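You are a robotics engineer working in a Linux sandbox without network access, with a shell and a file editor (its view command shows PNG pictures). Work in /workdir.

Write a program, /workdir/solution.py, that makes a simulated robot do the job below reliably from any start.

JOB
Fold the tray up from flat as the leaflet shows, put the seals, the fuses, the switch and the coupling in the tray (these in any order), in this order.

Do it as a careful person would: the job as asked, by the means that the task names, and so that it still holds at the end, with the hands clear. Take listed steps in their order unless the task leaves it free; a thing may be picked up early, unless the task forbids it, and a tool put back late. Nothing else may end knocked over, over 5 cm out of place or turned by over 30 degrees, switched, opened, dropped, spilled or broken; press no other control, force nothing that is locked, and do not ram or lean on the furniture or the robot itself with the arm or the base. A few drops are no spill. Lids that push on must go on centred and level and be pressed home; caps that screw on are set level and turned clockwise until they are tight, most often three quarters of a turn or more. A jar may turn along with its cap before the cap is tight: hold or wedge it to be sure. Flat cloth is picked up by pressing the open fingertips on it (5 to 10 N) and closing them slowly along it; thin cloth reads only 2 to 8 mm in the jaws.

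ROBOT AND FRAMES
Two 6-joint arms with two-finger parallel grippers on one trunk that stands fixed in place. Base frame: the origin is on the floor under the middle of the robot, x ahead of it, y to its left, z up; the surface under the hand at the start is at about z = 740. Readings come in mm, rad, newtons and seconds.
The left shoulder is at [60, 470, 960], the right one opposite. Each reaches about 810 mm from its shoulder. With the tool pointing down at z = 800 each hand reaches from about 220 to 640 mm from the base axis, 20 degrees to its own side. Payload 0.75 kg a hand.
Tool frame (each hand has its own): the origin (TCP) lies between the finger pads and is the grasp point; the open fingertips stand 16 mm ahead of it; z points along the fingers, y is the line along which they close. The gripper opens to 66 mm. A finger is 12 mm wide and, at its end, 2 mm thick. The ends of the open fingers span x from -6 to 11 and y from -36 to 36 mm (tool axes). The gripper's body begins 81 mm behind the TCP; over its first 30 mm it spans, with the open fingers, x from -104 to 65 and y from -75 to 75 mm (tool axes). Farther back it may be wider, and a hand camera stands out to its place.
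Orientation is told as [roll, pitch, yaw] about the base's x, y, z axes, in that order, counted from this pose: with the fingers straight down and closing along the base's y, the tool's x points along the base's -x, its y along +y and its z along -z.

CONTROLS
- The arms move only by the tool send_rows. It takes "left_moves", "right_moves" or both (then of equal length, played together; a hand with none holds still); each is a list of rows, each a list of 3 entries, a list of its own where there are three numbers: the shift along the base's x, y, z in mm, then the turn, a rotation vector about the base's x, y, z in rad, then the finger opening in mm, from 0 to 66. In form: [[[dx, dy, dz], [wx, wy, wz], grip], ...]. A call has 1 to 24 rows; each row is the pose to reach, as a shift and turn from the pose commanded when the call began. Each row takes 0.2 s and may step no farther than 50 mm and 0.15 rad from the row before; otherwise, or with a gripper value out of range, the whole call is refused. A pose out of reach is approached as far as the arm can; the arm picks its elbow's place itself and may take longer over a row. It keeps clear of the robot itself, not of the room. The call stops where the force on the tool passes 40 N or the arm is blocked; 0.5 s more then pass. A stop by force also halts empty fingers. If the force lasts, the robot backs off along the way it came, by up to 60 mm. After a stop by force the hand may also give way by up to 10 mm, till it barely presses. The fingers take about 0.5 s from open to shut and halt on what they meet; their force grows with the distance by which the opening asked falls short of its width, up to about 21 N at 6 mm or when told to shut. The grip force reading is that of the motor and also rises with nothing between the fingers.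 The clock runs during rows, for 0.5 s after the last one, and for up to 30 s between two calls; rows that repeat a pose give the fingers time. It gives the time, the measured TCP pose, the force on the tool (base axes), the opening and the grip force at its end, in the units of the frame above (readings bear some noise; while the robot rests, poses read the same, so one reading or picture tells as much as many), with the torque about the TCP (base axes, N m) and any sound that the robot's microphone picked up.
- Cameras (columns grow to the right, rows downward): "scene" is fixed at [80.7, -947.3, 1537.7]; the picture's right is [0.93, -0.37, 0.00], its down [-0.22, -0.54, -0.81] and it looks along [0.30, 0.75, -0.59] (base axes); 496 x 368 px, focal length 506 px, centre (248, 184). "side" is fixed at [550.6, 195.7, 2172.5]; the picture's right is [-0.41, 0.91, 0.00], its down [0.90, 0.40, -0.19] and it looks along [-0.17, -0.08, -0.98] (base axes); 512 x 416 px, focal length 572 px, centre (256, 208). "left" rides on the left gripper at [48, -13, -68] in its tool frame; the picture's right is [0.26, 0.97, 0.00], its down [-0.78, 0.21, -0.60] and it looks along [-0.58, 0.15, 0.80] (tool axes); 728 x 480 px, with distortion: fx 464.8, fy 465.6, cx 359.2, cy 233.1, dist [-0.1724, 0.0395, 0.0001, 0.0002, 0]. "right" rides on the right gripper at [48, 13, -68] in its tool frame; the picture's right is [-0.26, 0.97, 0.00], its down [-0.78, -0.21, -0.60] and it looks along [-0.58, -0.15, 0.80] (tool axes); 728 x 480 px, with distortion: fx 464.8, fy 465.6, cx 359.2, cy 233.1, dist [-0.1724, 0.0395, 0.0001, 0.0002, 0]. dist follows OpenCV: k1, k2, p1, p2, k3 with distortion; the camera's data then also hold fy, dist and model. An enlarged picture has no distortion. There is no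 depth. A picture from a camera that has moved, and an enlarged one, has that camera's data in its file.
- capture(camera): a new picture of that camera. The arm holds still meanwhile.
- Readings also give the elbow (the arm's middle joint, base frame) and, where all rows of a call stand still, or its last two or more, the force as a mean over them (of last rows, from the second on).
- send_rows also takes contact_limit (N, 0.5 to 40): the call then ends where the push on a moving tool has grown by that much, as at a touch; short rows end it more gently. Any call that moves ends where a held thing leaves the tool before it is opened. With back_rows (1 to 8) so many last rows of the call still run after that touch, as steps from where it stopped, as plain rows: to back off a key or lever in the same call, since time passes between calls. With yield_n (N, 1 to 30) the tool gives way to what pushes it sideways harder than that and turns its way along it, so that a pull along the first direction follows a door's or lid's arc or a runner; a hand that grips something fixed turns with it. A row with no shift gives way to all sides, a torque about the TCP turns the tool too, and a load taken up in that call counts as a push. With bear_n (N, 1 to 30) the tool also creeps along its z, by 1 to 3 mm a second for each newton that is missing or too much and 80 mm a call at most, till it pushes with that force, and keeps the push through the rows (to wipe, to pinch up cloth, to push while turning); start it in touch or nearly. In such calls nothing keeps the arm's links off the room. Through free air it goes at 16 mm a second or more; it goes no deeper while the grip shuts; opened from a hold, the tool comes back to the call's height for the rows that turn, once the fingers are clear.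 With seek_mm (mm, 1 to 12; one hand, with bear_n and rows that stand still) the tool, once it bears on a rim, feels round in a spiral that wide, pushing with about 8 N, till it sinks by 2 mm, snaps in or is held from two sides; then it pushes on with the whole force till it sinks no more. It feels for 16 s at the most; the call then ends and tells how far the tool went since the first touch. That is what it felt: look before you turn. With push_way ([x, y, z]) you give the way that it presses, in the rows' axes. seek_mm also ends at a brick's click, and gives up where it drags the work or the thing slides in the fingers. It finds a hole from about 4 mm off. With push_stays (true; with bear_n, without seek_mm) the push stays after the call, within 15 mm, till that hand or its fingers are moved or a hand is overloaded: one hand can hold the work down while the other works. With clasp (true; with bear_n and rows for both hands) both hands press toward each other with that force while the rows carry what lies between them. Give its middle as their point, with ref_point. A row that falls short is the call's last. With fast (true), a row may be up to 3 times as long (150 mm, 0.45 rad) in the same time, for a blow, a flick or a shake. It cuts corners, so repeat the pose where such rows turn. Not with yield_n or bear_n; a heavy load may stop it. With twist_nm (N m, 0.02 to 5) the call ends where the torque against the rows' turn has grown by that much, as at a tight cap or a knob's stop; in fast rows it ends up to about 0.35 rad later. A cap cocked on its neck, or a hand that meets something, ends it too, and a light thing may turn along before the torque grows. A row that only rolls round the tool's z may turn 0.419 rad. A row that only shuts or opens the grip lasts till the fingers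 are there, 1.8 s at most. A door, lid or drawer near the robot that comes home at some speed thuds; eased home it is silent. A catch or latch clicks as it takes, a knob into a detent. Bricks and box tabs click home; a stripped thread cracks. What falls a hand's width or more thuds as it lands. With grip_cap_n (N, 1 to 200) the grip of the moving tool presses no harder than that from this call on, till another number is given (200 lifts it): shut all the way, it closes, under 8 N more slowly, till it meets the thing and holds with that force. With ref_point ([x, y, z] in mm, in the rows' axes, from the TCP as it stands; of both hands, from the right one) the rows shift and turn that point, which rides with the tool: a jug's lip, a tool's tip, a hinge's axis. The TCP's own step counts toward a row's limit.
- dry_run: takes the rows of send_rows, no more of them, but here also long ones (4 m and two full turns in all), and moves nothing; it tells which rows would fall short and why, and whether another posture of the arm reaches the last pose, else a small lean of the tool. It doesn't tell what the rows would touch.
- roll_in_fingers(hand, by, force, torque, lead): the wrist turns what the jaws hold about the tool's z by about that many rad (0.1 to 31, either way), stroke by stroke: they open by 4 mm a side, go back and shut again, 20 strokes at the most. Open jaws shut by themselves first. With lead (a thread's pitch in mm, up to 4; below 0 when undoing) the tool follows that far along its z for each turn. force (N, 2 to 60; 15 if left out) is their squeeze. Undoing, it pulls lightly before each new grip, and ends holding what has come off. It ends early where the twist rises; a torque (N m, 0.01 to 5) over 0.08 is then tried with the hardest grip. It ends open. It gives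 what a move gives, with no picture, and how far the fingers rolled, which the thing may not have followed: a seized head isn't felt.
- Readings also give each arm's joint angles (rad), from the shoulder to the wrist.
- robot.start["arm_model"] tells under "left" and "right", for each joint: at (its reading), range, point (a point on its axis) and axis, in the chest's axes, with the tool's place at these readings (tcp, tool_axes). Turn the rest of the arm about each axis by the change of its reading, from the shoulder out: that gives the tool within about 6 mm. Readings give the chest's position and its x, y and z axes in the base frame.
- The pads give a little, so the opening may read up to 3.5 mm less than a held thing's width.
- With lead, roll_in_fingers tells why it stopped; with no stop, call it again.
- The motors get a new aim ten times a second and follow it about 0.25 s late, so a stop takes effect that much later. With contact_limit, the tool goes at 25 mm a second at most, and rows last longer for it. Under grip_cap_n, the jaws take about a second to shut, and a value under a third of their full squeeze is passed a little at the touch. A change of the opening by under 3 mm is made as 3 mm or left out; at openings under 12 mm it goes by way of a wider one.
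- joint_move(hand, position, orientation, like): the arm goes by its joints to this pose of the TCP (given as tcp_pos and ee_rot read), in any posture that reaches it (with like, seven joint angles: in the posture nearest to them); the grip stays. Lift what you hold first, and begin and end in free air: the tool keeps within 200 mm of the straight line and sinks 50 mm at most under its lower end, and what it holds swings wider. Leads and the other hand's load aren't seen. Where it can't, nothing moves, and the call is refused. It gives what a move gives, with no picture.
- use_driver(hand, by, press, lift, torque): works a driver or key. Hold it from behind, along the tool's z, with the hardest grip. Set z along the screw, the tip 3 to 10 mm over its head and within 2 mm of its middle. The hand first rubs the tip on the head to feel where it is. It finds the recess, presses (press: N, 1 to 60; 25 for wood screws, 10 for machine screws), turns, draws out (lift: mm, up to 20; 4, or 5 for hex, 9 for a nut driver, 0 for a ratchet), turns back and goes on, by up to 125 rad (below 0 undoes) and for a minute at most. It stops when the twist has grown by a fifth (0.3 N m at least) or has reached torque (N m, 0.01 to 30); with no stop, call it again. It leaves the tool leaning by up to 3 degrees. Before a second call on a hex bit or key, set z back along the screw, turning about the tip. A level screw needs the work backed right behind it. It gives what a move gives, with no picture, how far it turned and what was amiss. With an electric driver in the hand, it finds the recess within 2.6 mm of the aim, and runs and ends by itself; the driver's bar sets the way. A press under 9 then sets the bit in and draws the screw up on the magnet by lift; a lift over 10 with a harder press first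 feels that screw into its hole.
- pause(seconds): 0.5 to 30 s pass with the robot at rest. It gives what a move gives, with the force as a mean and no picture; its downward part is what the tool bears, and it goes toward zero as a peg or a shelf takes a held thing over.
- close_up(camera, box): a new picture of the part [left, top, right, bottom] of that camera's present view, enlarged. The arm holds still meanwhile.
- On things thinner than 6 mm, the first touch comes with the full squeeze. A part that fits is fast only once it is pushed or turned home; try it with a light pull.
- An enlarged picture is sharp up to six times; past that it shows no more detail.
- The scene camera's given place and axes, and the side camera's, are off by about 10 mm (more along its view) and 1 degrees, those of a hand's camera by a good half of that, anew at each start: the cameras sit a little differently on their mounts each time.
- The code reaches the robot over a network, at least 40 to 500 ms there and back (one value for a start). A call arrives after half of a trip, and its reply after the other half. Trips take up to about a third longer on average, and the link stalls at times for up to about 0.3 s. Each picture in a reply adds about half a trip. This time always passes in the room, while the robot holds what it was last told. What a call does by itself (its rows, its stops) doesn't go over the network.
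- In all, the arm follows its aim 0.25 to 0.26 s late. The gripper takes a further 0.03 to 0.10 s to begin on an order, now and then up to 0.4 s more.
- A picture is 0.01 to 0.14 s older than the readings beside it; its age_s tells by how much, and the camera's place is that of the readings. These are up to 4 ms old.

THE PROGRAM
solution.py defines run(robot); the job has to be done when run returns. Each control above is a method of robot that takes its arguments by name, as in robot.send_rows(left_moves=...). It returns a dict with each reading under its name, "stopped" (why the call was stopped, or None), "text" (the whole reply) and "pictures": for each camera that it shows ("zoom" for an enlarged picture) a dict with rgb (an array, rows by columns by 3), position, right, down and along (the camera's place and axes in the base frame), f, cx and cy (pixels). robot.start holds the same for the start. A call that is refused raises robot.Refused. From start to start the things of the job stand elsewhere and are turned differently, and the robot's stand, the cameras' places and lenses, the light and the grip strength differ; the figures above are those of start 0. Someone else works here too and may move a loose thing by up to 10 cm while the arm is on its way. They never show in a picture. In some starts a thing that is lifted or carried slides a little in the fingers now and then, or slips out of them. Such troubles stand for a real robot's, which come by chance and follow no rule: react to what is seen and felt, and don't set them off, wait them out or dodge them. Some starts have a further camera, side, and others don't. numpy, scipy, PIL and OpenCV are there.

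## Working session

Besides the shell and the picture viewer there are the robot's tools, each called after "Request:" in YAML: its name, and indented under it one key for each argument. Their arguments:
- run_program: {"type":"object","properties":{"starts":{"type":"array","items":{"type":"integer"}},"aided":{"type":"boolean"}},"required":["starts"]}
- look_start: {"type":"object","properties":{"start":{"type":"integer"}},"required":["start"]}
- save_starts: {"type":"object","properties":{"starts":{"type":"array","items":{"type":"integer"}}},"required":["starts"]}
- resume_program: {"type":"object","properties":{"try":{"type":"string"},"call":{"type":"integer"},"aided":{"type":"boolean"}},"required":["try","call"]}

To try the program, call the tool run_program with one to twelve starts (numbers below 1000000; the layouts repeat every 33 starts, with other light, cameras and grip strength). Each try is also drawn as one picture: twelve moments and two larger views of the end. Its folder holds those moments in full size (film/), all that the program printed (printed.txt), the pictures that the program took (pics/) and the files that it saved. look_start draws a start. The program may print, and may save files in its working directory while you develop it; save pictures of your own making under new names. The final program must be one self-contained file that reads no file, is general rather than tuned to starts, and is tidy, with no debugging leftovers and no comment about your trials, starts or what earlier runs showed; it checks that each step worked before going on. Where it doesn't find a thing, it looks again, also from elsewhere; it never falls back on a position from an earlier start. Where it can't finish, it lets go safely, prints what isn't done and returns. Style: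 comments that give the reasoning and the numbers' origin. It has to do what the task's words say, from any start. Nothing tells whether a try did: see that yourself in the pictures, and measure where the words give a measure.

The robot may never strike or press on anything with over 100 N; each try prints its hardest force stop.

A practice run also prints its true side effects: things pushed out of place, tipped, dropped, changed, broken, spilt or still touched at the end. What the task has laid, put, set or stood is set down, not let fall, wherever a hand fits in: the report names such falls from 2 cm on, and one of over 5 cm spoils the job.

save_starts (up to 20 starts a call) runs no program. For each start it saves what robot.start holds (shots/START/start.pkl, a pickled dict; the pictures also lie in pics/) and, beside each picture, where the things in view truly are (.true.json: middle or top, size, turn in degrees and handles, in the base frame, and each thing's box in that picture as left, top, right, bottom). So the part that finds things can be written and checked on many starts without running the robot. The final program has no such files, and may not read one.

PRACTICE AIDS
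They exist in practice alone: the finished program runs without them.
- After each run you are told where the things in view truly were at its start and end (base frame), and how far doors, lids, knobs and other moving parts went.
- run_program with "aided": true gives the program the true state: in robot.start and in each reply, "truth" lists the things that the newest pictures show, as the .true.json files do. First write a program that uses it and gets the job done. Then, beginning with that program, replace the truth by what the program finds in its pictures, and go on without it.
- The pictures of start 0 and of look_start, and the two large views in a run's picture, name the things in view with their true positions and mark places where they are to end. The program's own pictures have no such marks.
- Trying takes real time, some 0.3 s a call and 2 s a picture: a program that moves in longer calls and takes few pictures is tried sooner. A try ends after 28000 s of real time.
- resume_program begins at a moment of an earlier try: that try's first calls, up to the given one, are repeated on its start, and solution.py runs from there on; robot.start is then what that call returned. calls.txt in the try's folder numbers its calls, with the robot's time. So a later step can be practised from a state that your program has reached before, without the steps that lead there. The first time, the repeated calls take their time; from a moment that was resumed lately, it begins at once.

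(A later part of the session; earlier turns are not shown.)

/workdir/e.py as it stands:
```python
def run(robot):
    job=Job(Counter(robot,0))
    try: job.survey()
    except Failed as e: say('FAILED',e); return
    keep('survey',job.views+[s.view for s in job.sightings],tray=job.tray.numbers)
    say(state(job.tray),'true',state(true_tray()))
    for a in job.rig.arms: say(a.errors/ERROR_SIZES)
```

```bash
cd /workdir; ls; wc -l src/*.py; cat b.sh; cat last.sh; cat src/e.py; cat src/dev.py
```

```text
__pycache__
a1.py
a2.py
a3.py
a4.py
a5.py
a6.py
a7.py
a8.py
b.sh
c1.py
c2.py
c3.py
c4.py
c5.py
c6.py
e.py
f1.py
f2.py
kin.py
last.sh
lay.py
lib0.py
mock.py
mont.py
my
off.py
p1.py
pics
runs
shots
sk.py
solution.py
src
src_ctx5
start0
t.py
top.py
truth33.pkl
vis.py
   66 src/10_math.py
  119 src/20_arm.py
   45 src/25_room.py
  178 src/30_rig.py
   76 src/35_tray.py
  230 src/40_vision.py
  111 src/45_things.py
   32 src/50_survey.py
  347 src/60_fold.py
   41 src/80_job.py
   47 src/dev.py
 1292 total
# usage: sh b.sh [checkpoint file]  -> solution.py = src + dev + e.py
cd /workdir; cat src/[0-9]*.py src/dev.py sk.py e.py > solution.py
if [ -n "$1" ]; then echo "CK='$(base64 -w0 $1)'" >> solution.py; fi
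python3 -m py_compile solution.py
cd /workdir; d=$(ls -d runs/*/ | tail -1); echo $d; cat $d/log.txt


import pickle,time,base64
np.set_printoptions(precision=1,suppress=True,linewidth=170)
LOG=open('log.txt','w')
def say(*a): print(*a,file=LOG,flush=True)
TRUTH={}
def truth_of(r):
    for t in r.get('truth',[]) or []: TRUTH[t['name']]=t
def true_tray():
    t=TRUTH; c=t['tray']['centre']; return Frame(c[0],c[1],wrap(rad(t['tray']['yaw']+90),np.pi))
def true_folds(tray,T=None):
    f={}; T=T or TRUTH
    for s,a in((1,'back'),(-1,'front')):
        f['wall',s]=T.get(f'tray {a} wall',{}).get('now',0)
        for e,b in((1,'left'),(-1,'right')):
            f['ear',s,e]=T.get(f'tray {b} {a} ear',{}).get('now',0)
            for k,n in(('outer','outer wall'),('top','wall top'),('inner','inner wall')): f[k,e]=T.get(f'tray {b} {n}',{}).get('now',0)
    return tray.folded(f)
def short(name): return name[0][0]+''.join('+' if s>0 else '-' for s in name[1:])
def state(tray): return '%.1f %.1f %.1f '%(*tray.numbers[:2],deg(tray.yaw))+' '.join('%s=%.0f'%(short(n),deg(a)) for n,a in tray.folds.items() if abs(a)>.02)
class Counter:
    def __init__(s,r,n): s.r=r; s.n=n; s.start=r.start; s.Refused=r.Refused; truth_of(r.start)
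    def __getattr__(s,k):
        f=getattr(s.r,k)
        def g(**kw):
            s.n+=1; r=f(**kw); truth_of(r)
            if r.get('stopped'): say('   !! STOP call',s.n,k,r['stopped'])
            for l in r['text'].split('\n'):
                if 'short' in l or 'heard' in l: say('   !! call',s.n,l[:200])
            return r
        return g
def pack(v): return dict(data={k:(cv2.imencode('.png',x)[1] if k=='rgb' else x) for k,x in v.data.items()},arm=v.arm.name,q=v.q,errors=v.arm.errors,white=v.arm.white)
def unpack(d,arms=None):
    a=arms[d['arm']] if arms else Arm(d['arm']); a.q,a.errors,a.white=d['q'],d['errors'],d['white']
    return View({**d['data'],'rgb':cv2.imdecode(d['data']['rgb'],1)},a)
def keep(name,views,**more): pickle.dump(dict(views=[pack(v) for v in views],truth=dict(TRUTH),**more),open(name+'.vw','wb'))
def felt(arm):
    "force that the hand puts on things, from how far the joints lie behind their aims"
    q=arm.q; lo,hi=arm.slack(q); tau=(arm.aim-q-(lo+hi)/2)*STIFFNESS; w=1/((hi-lo)/2*STIFFNESS)
    pts=np.array([p+R@(arm.goal.at+TIP*UP) for p,R in map(arm.forward,q+np.vstack([np.zeros(6),1e-5*np.eye(6)]))]); J=(pts[1:]-pts[0])/1e-5
    return np.linalg.lstsq(J*w[:,None],tau*w,rcond=None)[0]
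def tell(rig,arm,tray,tag=''):
    g=arm.goal; say('  ',tag,arm.name[0],'at',tray.local(arm.where(g.at)),'want',tray.local(g.point),'felt',tray.R.T@felt(arm),'gap',arm.gap)
def peek(rig,arm,box=(0,0,728,480)):
    r=rig.robot.close_up(camera=arm.name,box=list(box))
    return ' '.join('%s=%.1f'%(''.join(w[0] for w in v['name'].split()[1:]),v['now']) for v in sorted(r.get('truth',[]),key=lambda v:v['name']) if 'now' in v and abs(v['now'])>.3)+' @%s'%[v['centre'] for v in r.get('truth',[]) if v['name']=='tray']cat: src/e.py: No such file or directory
```

```bash
cd /workdir; cat src/0*.py src/1*.py src/2*.py 2>/dev/null
```

```text
import itertools

import cv2
import numpy as np
from scipy.ndimage import map_coordinates
from scipy.optimize import least_squares
from scipy.spatial.transform import Rotation

# ---------------------------------------------------------------- geometry

TABLE = 740.0
UP = np.array([0.0, 0.0, 1.0])
FINGERS_DOWN = np.diag([-1.0, 1.0, -1.0])  # the tool's axes at roll = pitch = yaw = 0
rad, deg, norm = np.radians, np.degrees, np.linalg.norm


class Failed(Exception):
    """A step could not be done."""


class Slipped(Failed):
    """The robot stopped because what the jaws held has left them."""


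def vec(*v):
    return np.array(v, float)


def unit(v):
    return np.asarray(v, float) / norm(v)


def turn(rotvec):
    return cv2.Rodrigues(np.asarray(rotvec, float))[0]


def rotvec(R):
    return Rotation.from_matrix(R).as_rotvec()


def rot_x(a):
    c, s = np.cos(a), np.sin(a)
    return np.array([[1, 0, 0], [0, c, -s], [0, s, c]])


def rot_y(a):
    c, s = np.cos(a), np.sin(a)
    return np.array([[c, 0, s], [0, 1, 0], [-s, 0, c]])


def rot_z(a):
    c, s = np.cos(a), np.sin(a)
    return np.array([[c, -s, 0], [s, c, 0], [0, 0, 1]])


def wrap(a, period=2 * np.pi):
    return (a + period / 2) % period - period / 2


def tool_axes(along, x_hint):
    """Tool orientation whose fingers point `along` and whose x is nearest to `x_hint`."""
    z = unit(along)
    x = unit(np.asarray(x_hint, float) - z * (z @ x_hint))
    return np.column_stack([x, np.cross(z, x), z])


# ---------------------------------------------------------------- the arms

# Link sizes as robot.start["arm_model"] gives them; the fingertips stand 16 mm ahead of the TCP.
ELBOW = vec(59.55, 0, 300)
UPPER_ARM, ELBOW_BEND = norm(ELBOW), np.arctan2(ELBOW[0], ELBOW[2])
FOREARM, HAND, TIP = 300.0, 199.7, 16.0
JOINT_LOW = vec(-3.0, -1.75, 0.45, -2.2, 0.2, -3.0)    # ranges, less a stretched elbow or wrist
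JOINT_HIGH = vec(3.0, 1.15, 3.05, 2.2, 2.14, 3.0)
STIFFNESS = vec(145, 200, 360, 55, 110, 30) * 1000     # N mm per rad, from pressing on the bench


class Pose:
    """Where a hand is to be: the point `at` (tool axes, from the middle of the fingertips) goes to
    `point`; `push` is the force (N) that it is to put on what it touches there."""

    def __init__(self, point, R, gap=0.0, at=(0, 0, 0), push=(0, 0, 0)):
        self.R, self.gap, self.at = R, float(np.clip(gap, 0, 66)), vec(*at)
        self.point, self.push = vec(*point), vec(*push)

    @property
    def tip(self):
        return self.point - self.R @ self.at

    def but(self, shift=(0, 0, 0), gap=None, push=None):
        return Pose(self.point + shift, self.R, self.gap if gap is None else gap, self.at,
                    self.push if push is None else push)

    def toward(self, other, t):
        start = self.tip + self.R @ other.at
        return Pose(start + t * (other.point - start), turn(t * rotvec(other.R @ self.R.T)) @ self.R,
                    self.gap + t * (other.gap - self.gap), other.at, self.push + t * (other.push - self.push))


class Arm:
    """One arm: its kinematics, its calibration and what its motors were last told."""

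    def __init__(self, name):
        self.name = name
        self.side = 1 if name == "left" else -1
        self.shoulder = vec(60, 470 * self.side, 960)
        # Errors found by calibration: joint zeros (6), the hand camera's shift and turn on its
        # mount (3 + 3), and the shift and turn of the whole arm (3 + 3).
        self.errors = np.zeros(18)
        self.q = self.aim = self.goal = self.goal_q = self.lag = None
        self.gap, self.white = 66.0, None

    def forward(self, q):
        """TCP and tool axes as the robot itself reckons them from joint angles."""
        m = -self.side
        R = rot_z(m * q[0]) @ rot_y(q[1])
        p = self.shoulder + R @ ELBOW
        R = R @ rot_y(q[2])
        p = p + R[:, 2] * FOREARM
        R = R @ rot_z(m * q[3]) @ rot_y(q[4]) @ rot_z(m * q[5])
        return p + R[:, 2] * HAND, R

    def inverse(self, p, R):
        """Joint angles for a TCP pose (elbow up, wrist bent down), or None."""
        m = -self.side
        w = p - R[:, 2] * HAND - self.shoulder
        c = (w @ w - UPPER_ARM ** 2 - FOREARM ** 2) / (2 * UPPER_ARM * FOREARM)
        if abs(c) > 1:
            return None
        bend, azimuth = np.arccos(c), np.arctan2(w[1], w[0])
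        lean = np.arctan2(np.hypot(w[0], w[1]), w[2]) - np.arctan2(FOREARM * np.sin(bend), UPPER_ARM + FOREARM * c)
        M = (rot_z(azimuth) @ rot_y(lean + bend)).T @ R
        return vec(m * azimuth, lean - ELBOW_BEND, bend + ELBOW_BEND, m * np.arctan2(M[1, 2], M[0, 2]),
                   np.arccos(np.clip(M[2, 2], -1, 1)), m * np.arctan2(M[2, 1], -M[2, 0]))

    def true_tool(self, q=None, errors=None):
        """Where the middle of the fingertips truly is, and the tool's true axes."""
        e = self.errors if errors is None else errors
        p, R = self.forward((self.q if q is None else q) + e[:6])
        B = turn(e[15:18])
        return self.shoulder + e[12:15] + B @ (p + R[:, 2] * TIP - self.shoulder), B @ R

    def joints_for(self, pose):
        """Joint readings at which the hand truly has this pose, or None if it is out of reach."""
        e = self.errors
        B = turn(-e[15:18])
        R = B @ pose.R
        q = self.inverse(self.shoulder + B @ (pose.tip - e[12:15] - self.shoulder) - R[:, 2] * TIP, R)
        if q is None or (q < JOINT_LOW).any() or (q > JOINT_HIGH).any():
            return None
        return q - e[:6]

    def where(self, at=(0, 0, 0)):
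        tip, R = self.true_tool()
        return tip + R @ at

    def slack(self, q):
        """How far the aim must lead each joint to move it backward and forward. Friction makes this
        dead band; at shoulder and elbow it is lopsided, as gravity helps one way."""
        reach = np.sin(q[1] + ELBOW_BEND)
        return (vec(-3.3, -22.6 - 33 * reach, -12.5, -3.5, -4, -3.5) / 1000,
                vec(3.3, 2.1 - 7 * reach, 2.1, 3.5, 4.5, 3.5) / 1000)

    def give(self, q, pose):
        """How far the aim must lie beyond each joint for the hand to push with pose.push."""
        if not pose.push.any():
            return np.zeros(6)
        points = [p + R @ (pose.at + TIP * UP) for p, R in map(self.forward, q + np.vstack([np.zeros(6), 1e-5 * np.eye(6)]))]
        return (np.array(points[1:]) - points[0]) / 1e-5 @ pose.push / STIFFNESS

    def aims_along(self, poses):
        """Motor aims that take the joints through these poses in spite of their friction."""
        aims, q, lag, give = [], self.goal_q, self.lag, self.give(self.goal_q, self.goal)
        for pose in poses:
            new = self.joints_for(pose)
            if new is None:
                raise Failed(f"the {self.name} hand can't reach {pose.tip.round()}")
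            # The lead swings over to the other side of the band within 1/12 of the band's width.
            new_give = self.give(new, pose)
            lag = np.clip(lag + 12 * (new - q + new_give - give), *self.slack(new))
            q, give = new, new_give
            aims.append((q + lag + give, pose, q, lag))
        return aims


# ---------------------------------------------------------------- clearance

# A hand as balls (x, y, z, radius; tool axes from the fingertips): the rail, the bracket that stands
# out to x = -104, the hand camera, the body up to the wrist.
HAND_BALLS = np.array([(0, y, -113, 20) for y in (-57, -28, 28, 57)]
                      + [(-85, 0, -122, 28), (-45, 0, -122, 28), (48, 0, -100, 24),
                         (0, 0, -140, 42), (0, 0, -180, 35), (0, 0, -216, 35)], float)
DECK = vec(182, 835)  # the robot's own deck reaches to this x and z


def arm_balls(arm, q, gap, errors=None):
    """Middles and radii of balls that fill a hand and its forearm; the first six are the fingers."""
    tip, R = arm.true_tool(q, errors)
    fingers = [(3, s * (gap / 2 + 0.2 * d), -d, 5 + 0.2 * d) for s in (1, -1) for d in (25, 50, 75)]
    balls = np.vstack([fingers, HAND_BALLS])
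    middles = tip + balls[:, :3] @ R.T
    elbow = arm.shoulder + rot_z(-arm.side * q[0]) @ rot_y(q[1]) @ ELBOW
    forearm = middles[-1] + np.outer((0.2, 0.4, 0.6, 0.8), elbow - middles[-1])
    return np.vstack([middles, forearm]), np.r_[balls[:, 3], [32] * 4]


def ball_gap(a, b):
    return (norm(a[0][:, None] - b[0], axis=2) - a[1][:, None] - b[1]).min()


def deck_gap(balls):
    middles, radii = balls
    return (np.hypot(np.maximum(middles[:, 0] - DECK[0], 0), np.maximum(middles[:, 2] - DECK[1], 0)) - radii).min()


class Room:
    """What the hands keep clear of: bench, deck, leaflet and the loose parts."""

    def __init__(self):
        self.leaflet = None   # middle of its lower edge, and its axes: along that edge, up the sheet, out of it
        self.parts = {}

    def gap(self, balls):
        middles, radii = balls
        gaps = [middles[6:, 2] - radii[6:] - TABLE, deck_gap(balls)]
        if self.leaflet is not None:
            p = (middles - self.leaflet[0]) @ self.leaflet[1]
            gaps.append(norm(p - np.clip(p, (-210, 0, -150), (210, 297, 0)), axis=1) - radii)
        gaps += [part.distance(middles) - radii for part in self.parts.values()]
        return min(g.min() for g in gaps)
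```

```bash
cd /workdir; cat src/30_rig.py src/35_tray.py
```

```text
GLIDE_STEP = vec(0.07, 0.06, 0.07, 0.12, 0.1, 0.13)  # rad a row
AMPLE = 20.0                                        # mm of clearance past which more is no better


def rest_pose(arm):
    return Pose((310, 330 * arm.side, 910), rot_z(-0.5 * arm.side) @ FINGERS_DOWN, 66)


class Rig:
    """The robot, moved in true coordinates."""

    def __init__(self, robot):
        self.robot = robot
        self.left, self.right = self.arms = Arm("left"), Arm("right")
        self.heard, self.room = [], Room()
        self.read(robot.start)

    def read(self, reply):
        self.reply = reply
        for arm in self.arms:
            # The TCP reading is less noisy than the joints' own.
            R = Rotation.from_euler("xyz", reply[arm.name + "_ee_rot"]).as_matrix() @ FINGERS_DOWN
            joints = np.delete(reply[arm.name + "_joint angles"], 2)
            q = arm.inverse(vec(*reply[arm.name + "_tcp_pos"]), R)
            arm.q = q if q is not None and abs(q - joints).max() < 0.02 else joints
            arm.gap = reply[arm.name + "_finger_gap"]
            arm.force = vec(*reply[arm.name + "_wrist_force"])
        return reply

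    def jump(self, arm, pose):
        """Move by the joints through free air. This also makes the motors' aim known exactly."""
        q = arm.joints_for(pose)
        if q is None:
            raise Failed(f"the {arm.name} hand can't reach {pose.tip.round()}")
        p, R = arm.forward(q)
        self.read(self.robot.joint_move(hand=arm.name, position=p.tolist(), like=np.insert(q, 2, 0).tolist(),
                                        orientation=Rotation.from_matrix(R @ FINGERS_DOWN).as_euler("xyz").tolist()))
        self.resync(arm, q, pose.gap if arm.goal is None else arm.goal.gap)

    def resync(self, arm, aim, gap):
        """Go on from where the arm has truly got to."""
        arm.aim, arm.goal_q, arm.lag = aim, arm.q, np.clip(aim - arm.q, *arm.slack(arm.q))
        arm.goal = Pose(*arm.true_tool(), gap)

    def move(self, ways, step=25.0, **options):
        """Take each arm through its list of poses, `step` mm a row; the n-th poses are reached
        together. Returns why the robot stopped short, or None."""
        ways = {arm: way if isinstance(way, list) else [way] for arm, way in ways.items()}
        fine = {arm: [] for arm in ways}
        for i in range(max(map(len, ways.values()))):
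            legs = {arm: (fine[arm][-1] if fine[arm] else arm.goal, way[min(i, len(way) - 1)])
                    for arm, way in ways.items()}
            # A turn counts as the arc that it makes 220 mm out, about the hand's length.
            size = max(max(norm(b.tip - a.tip), 220 * norm(rotvec(b.R @ a.R.T))) for a, b in legs.values())
            n = max(1, int(np.ceil(size / step - 1e-6)))
            for arm, (a, b) in legs.items():
                fine[arm] += [a.toward(b, k / n) for k in range(1, n + 1)]
        return self.play({arm: arm.aims_along(poses) for arm, poses in fine.items()}, **options)

    def glide(self, goals):
        """Take hands through free air to their poses, evenly in the joints."""
        ways = {}
        for arm, pose in goals.items():
            q = arm.joints_for(pose)
            if q is None:
                raise Failed(f"the {arm.name} hand can't reach {pose.tip.round()}")
            ways[arm] = arm.goal_q, q
        n = max(2, int(np.ceil(max(abs((b - a) / GLIDE_STEP).max() for a, b in ways.values()))))
        return self.play({arm: arm.aims_along([Pose(*arm.true_tool(a + (b - a) * k / n), goals[arm].gap) for k in range(1, n)]
                                              + [goals[arm]]) for arm, (a, b) in ways.items()})

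    def play(self, aims, **options):
        rows = []
        last = {arm: arm.aim for arm in aims}
        for i in range(len(next(iter(aims.values())))):
            parts = 1  # a row may step 50 mm and 0.15 rad at most
            for arm in aims:
                (p, R), (p2, R2) = arm.forward(last[arm]), arm.forward(aims[arm][i][0])
                parts = max(parts, int(max(norm(p2 - p) / 45, norm(rotvec(R2 @ R.T)) / 0.14)) + 1)
            rows += [{arm: (last[arm] + (aims[arm][i][0] - last[arm]) * k / parts, *aims[arm][i][1:]) for arm in aims}
                     for k in range(1, parts + 1)]
            last = {arm: aims[arm][i][0] for arm in aims}
        for i in range(0, len(rows), 24):
            batch, moves = rows[i:i + 24], {}
            for arm in aims:
                p0, R0 = arm.forward(arm.aim)
                moves[arm.name + "_moves"] = [[(p - p0).tolist(), rotvec(R @ R0.T).tolist(), row[arm][1].gap]
                                              for row in batch for p, R in [arm.forward(row[arm][0])]]
            reply = self.read(self.robot.send_rows(**moves, **options))
            self.heard.append(reply["text"])
            for arm in aims:
                arm.aim, arm.goal, arm.goal_q, arm.lag = batch[-1][arm]
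            if reply["stopped"]:
                raise (Slipped if "left the tool" in reply["stopped"] else Failed)(reply["stopped"])

    def settle(self, arm, within=0.7, tries=3, axes=(0, 1, 2)):
        """Nudge a hand in free air till it is where it was sent."""
        for _ in range(tries):
            if norm((arm.where(arm.goal.at) - arm.goal.point)[list(axes)]) < within:
                break
            miss = arm.goal_q - arm.q
            low, high = arm.slack(arm.q)
            # A joint that has to go on is led by what it lacks; one that has to go back crosses the band.
            lead = arm.aim - arm.q
            lag = np.where(miss > 0, np.maximum(lead, high), np.minimum(lead, low))
            lag = np.where(abs(miss) < 0.0008, arm.aim - arm.goal_q, lag)
            self.play({arm: [(arm.goal_q + lag, arm.goal, arm.goal_q, lag)]})

    def other(self, arm):
        return self.right if arm is self.left else self.left

    def clearance(self, arm, pose):
        """How far (mm) an arm in this pose is from the room and the other arm."""
        q, other = arm.joints_for(pose), self.other(arm)
        if q is None:
            return -np.inf
        balls = arm_balls(arm, q, pose.gap)
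        return min(self.room.gap(balls), ball_gap(balls, arm_balls(other, other.goal_q, other.goal.gap)))

    def sweep(self, stroke):
        """The balls that an arm fills in a stroke, and its least clearance (mm) from the room, from the
        card and from the ends of its reach. None if a pose is out of reach or a joint would have to unwind."""
        arm = stroke.arm
        joints = [arm.joints_for(pose) for pose in stroke.keys]
        if any(q is None for q in joints) or abs(np.diff(joints, axis=0)).max() > 2:
            return None
        balls = [arm_balls(arm, q, pose.gap) for q, pose in zip(joints, stroke.keys)]
        spare = min(min(self.room.gap(b), 600 - norm(b[0][15] - arm.shoulder), 100 * (q[4] - 0.15),
                        100 * (JOINT_HIGH - q).min() + 5, 100 * (q - JOINT_LOW)[[0, 1, 3, 5]].min() + 5)
                    for b, q in zip(balls, joints))
        # The robot cuts a move short where the motors' aim, as it reckons it, comes near the deck.
        spare = min([spare] + [deck_gap(arm_balls(arm, q + arm.give(q, pose), pose.gap, np.zeros(18))) - 4
                               for q, pose in zip(joints, stroke.keys)])
        first = 6 if stroke.touches else 0
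        for (middles, radii), card in zip(balls, stroke.card):
            if len(card):
                spare = min(spare, 4 + ball_gap((middles[first:], radii[first:]), (card, 0)))
        return (np.vstack([b[0] for b in balls]), np.concatenate([b[1] for b in balls])), spare

    def choose(self, *option_lists, beside=None):
        """From each list of strokes (one list a hand) take the one that has most clearance and least
        cost; `beside` is a hand that stays where it is. Returns the score and the strokes."""
        lists = []
        for options in option_lists:
            swept = [(stroke, self.sweep(stroke)) for stroke in options]
            lists.append([(stroke, s[0], min(s[1], AMPLE)) for stroke, s in swept if s and s[1] > 0])
        if beside:
            lists.append([(None, arm_balls(beside, beside.goal_q, beside.goal.gap), AMPLE)])
        best = -np.inf, None
        for picks in itertools.product(*lists):
            spare, cost = min(p[2] for p in picks), sum(p[0].cost for p in picks if p[0])
            if len(picks) == 2 and spare - cost > best[0]:
                spare = min(spare, ball_gap(picks[0][1], picks[1][1]))
            if spare > 0 and spare - cost > best[0]:
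                best = spare - cost, [p[0] for p in picks if p[0]]
        return best

    def travel(self, arm, pose):
        """Take a hand through free air to a pose, round its own side if the direct way is too close."""
        other = self.other(arm)
        fixed = arm_balls(other, other.goal_q, other.goal.gap)

        def spare(way):
            joints = [arm.goal_q] + [arm.joints_for(p) for p in way]
            if any(q is None for q in joints):
                return -np.inf
            balls = [arm_balls(arm, a + (b - a) * t, 66) for a, b in zip(joints, joints[1:]) for t in np.arange(1, 10) / 10]
            return min(min(self.room.gap(b), ball_gap(b, fixed), b[0][:6, 2].min() - TABLE - 65, 12) for b in balls)
        aside = vec(-25, 110 * arm.side, 30)
        ways = [[pose], [pose.but(aside), pose], [arm.goal.but(aside), pose], [arm.goal.but(aside), pose.but(aside), pose],
                [arm.goal.but(aside), rest_pose(arm), pose.but(aside), pose], [rest_pose(arm), pose]]
        for stop in max(ways, key=spare):
            self.glide({arm: stop})

    def look(self, arm):
        return View(self.robot.capture(camera=arm.name)["pictures"][arm.name], arm)


# ---------------------------------------------------------------- the tray

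# Tray frame: origin on the bench under the middle of the floor, y along the tray, x across it, away
# from the robot. Sizes are measured in rectified pictures of the flat blank.
CARD = 3.0
HALF_WIDTH, HALF_LENGTH, WALL_EDGE = 66.5, 108.2, 119.3
EAR_CREASE, TOP_CREASE, INNER_CREASE, INNER_EDGE = 105.0, 161.4, 168.2, 219.0
SIGNS = (1, -1)

# Each panel: the panel that it hangs on, a point of the crease, and the way out from it when flat.
CREASES = {}
for s in SIGNS:
    CREASES["wall", s] = None, vec(s * HALF_WIDTH, 0, CARD / 2), vec(s, 0, 0)
    CREASES["outer", s] = None, vec(0, s * HALF_LENGTH, CARD / 2), vec(0, s, 0)
    CREASES["top", s] = ("outer", s), vec(0, s * TOP_CREASE, CARD / 2), vec(0, s, 0)
    CREASES["inner", s] = ("top", s), vec(0, s * INNER_CREASE, CARD / 2), vec(0, s, 0)
    for end in SIGNS:
        CREASES["ear", s, end] = ("wall", s), vec(0, end * EAR_CREASE, CARD / 2), vec(0, end, 0)

# The panels' corners in the flat blank.
SHAPES = {None: vec((66.5, -108.2), (66.5, 108.2), (-66.5, 108.2), (-66.5, -108.2))}
for s in SIGNS:
    SHAPES["wall", s] = vec((66.5, -105.5), (119.3, -105.5), (119.3, 105.5), (66.5, 105.5)) * (s, 1)
    SHAPES["outer", s] = vec((68, 108.2), (68, 161.4), (-68, 161.4), (-68, 108.2)) * (1, s)
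    SHAPES["top", s] = vec((64, 161.4), (64, 168.2), (-64, 168.2), (-64, 161.4)) * (1, s)
    SHAPES["inner", s] = vec((64, 168.2), (61, 219), (-61, 219), (-64, 168.2)) * (1, s)
    for end in SIGNS:
        SHAPES["ear", s, end] = vec((117.3, 105), (114.8, 142.3), (101.6, 167.4), (73.5, 167.4), (69.8, 163.5), (69.8, 105)) * (s, end)
RIMS = {name: np.array([(*(a + (b - a) * t), CARD / 2) for a, b in zip(corners, np.roll(corners, -1, 0))
                        for t in np.arange(0, 1, 14 / max(14, norm(b - a)))]) for name, corners in SHAPES.items()}


class Frame:
    """The tray's place on the bench, and the angle by which each panel is folded."""

    def __init__(self, x, y, yaw, folds=None):
        self.numbers, self.yaw = vec(x, y, yaw), yaw
        self.origin, self.R = vec(x, y, TABLE), rot_z(yaw)
        self.folds = dict(folds or dict.fromkeys(CREASES, 0.0))

    def at(self, *p):
        return self.origin + np.asarray(p[0] if len(p) == 1 else p, float) @ self.R.T

    def way(self, *v):
        return np.asarray(v[0] if len(v) == 1 else v, float) @ self.R.T

    def local(self, p):
        return (p - self.origin) @ self.R

    def moved(self, x, y, yaw):
        return Frame(*self.numbers + (x, y, yaw), self.folds)

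    def folded(self, degrees):
        return Frame(*self.numbers, {**self.folds, **{panel: rad(a) for panel, a in degrees.items()}})

    def panel(self, name):
        """Turn and shift that take a panel from the flat blank to its place in the base frame."""
        if name is None:
            return self.R, self.origin
        parent, crease, out = CREASES[name]
        R, shift = self.panel(parent)
        fold = turn(np.cross(out, UP) * self.folds[name])
        return R @ fold, shift + R @ (crease - fold @ crease)

    def on(self, name, *p):
        """Where a point of the flat blank is now."""
        R, shift = self.panel(name)
        return shift + np.asarray(p[0] if len(p) == 1 else p, float) @ R.T

    def hand(self, along, x_hint):
        return tool_axes(self.way(along), self.way(x_hint))

    def card_points(self, changes=({},)):
        """Points along the rims of all panels that stand off the bench, as the tray goes through these changes."""
        points = np.vstack([self.folded(change).on(name, RIMS[name]) for change in changes for name in CREASES])
        return points[points[:, 2] > TABLE + 8]
```

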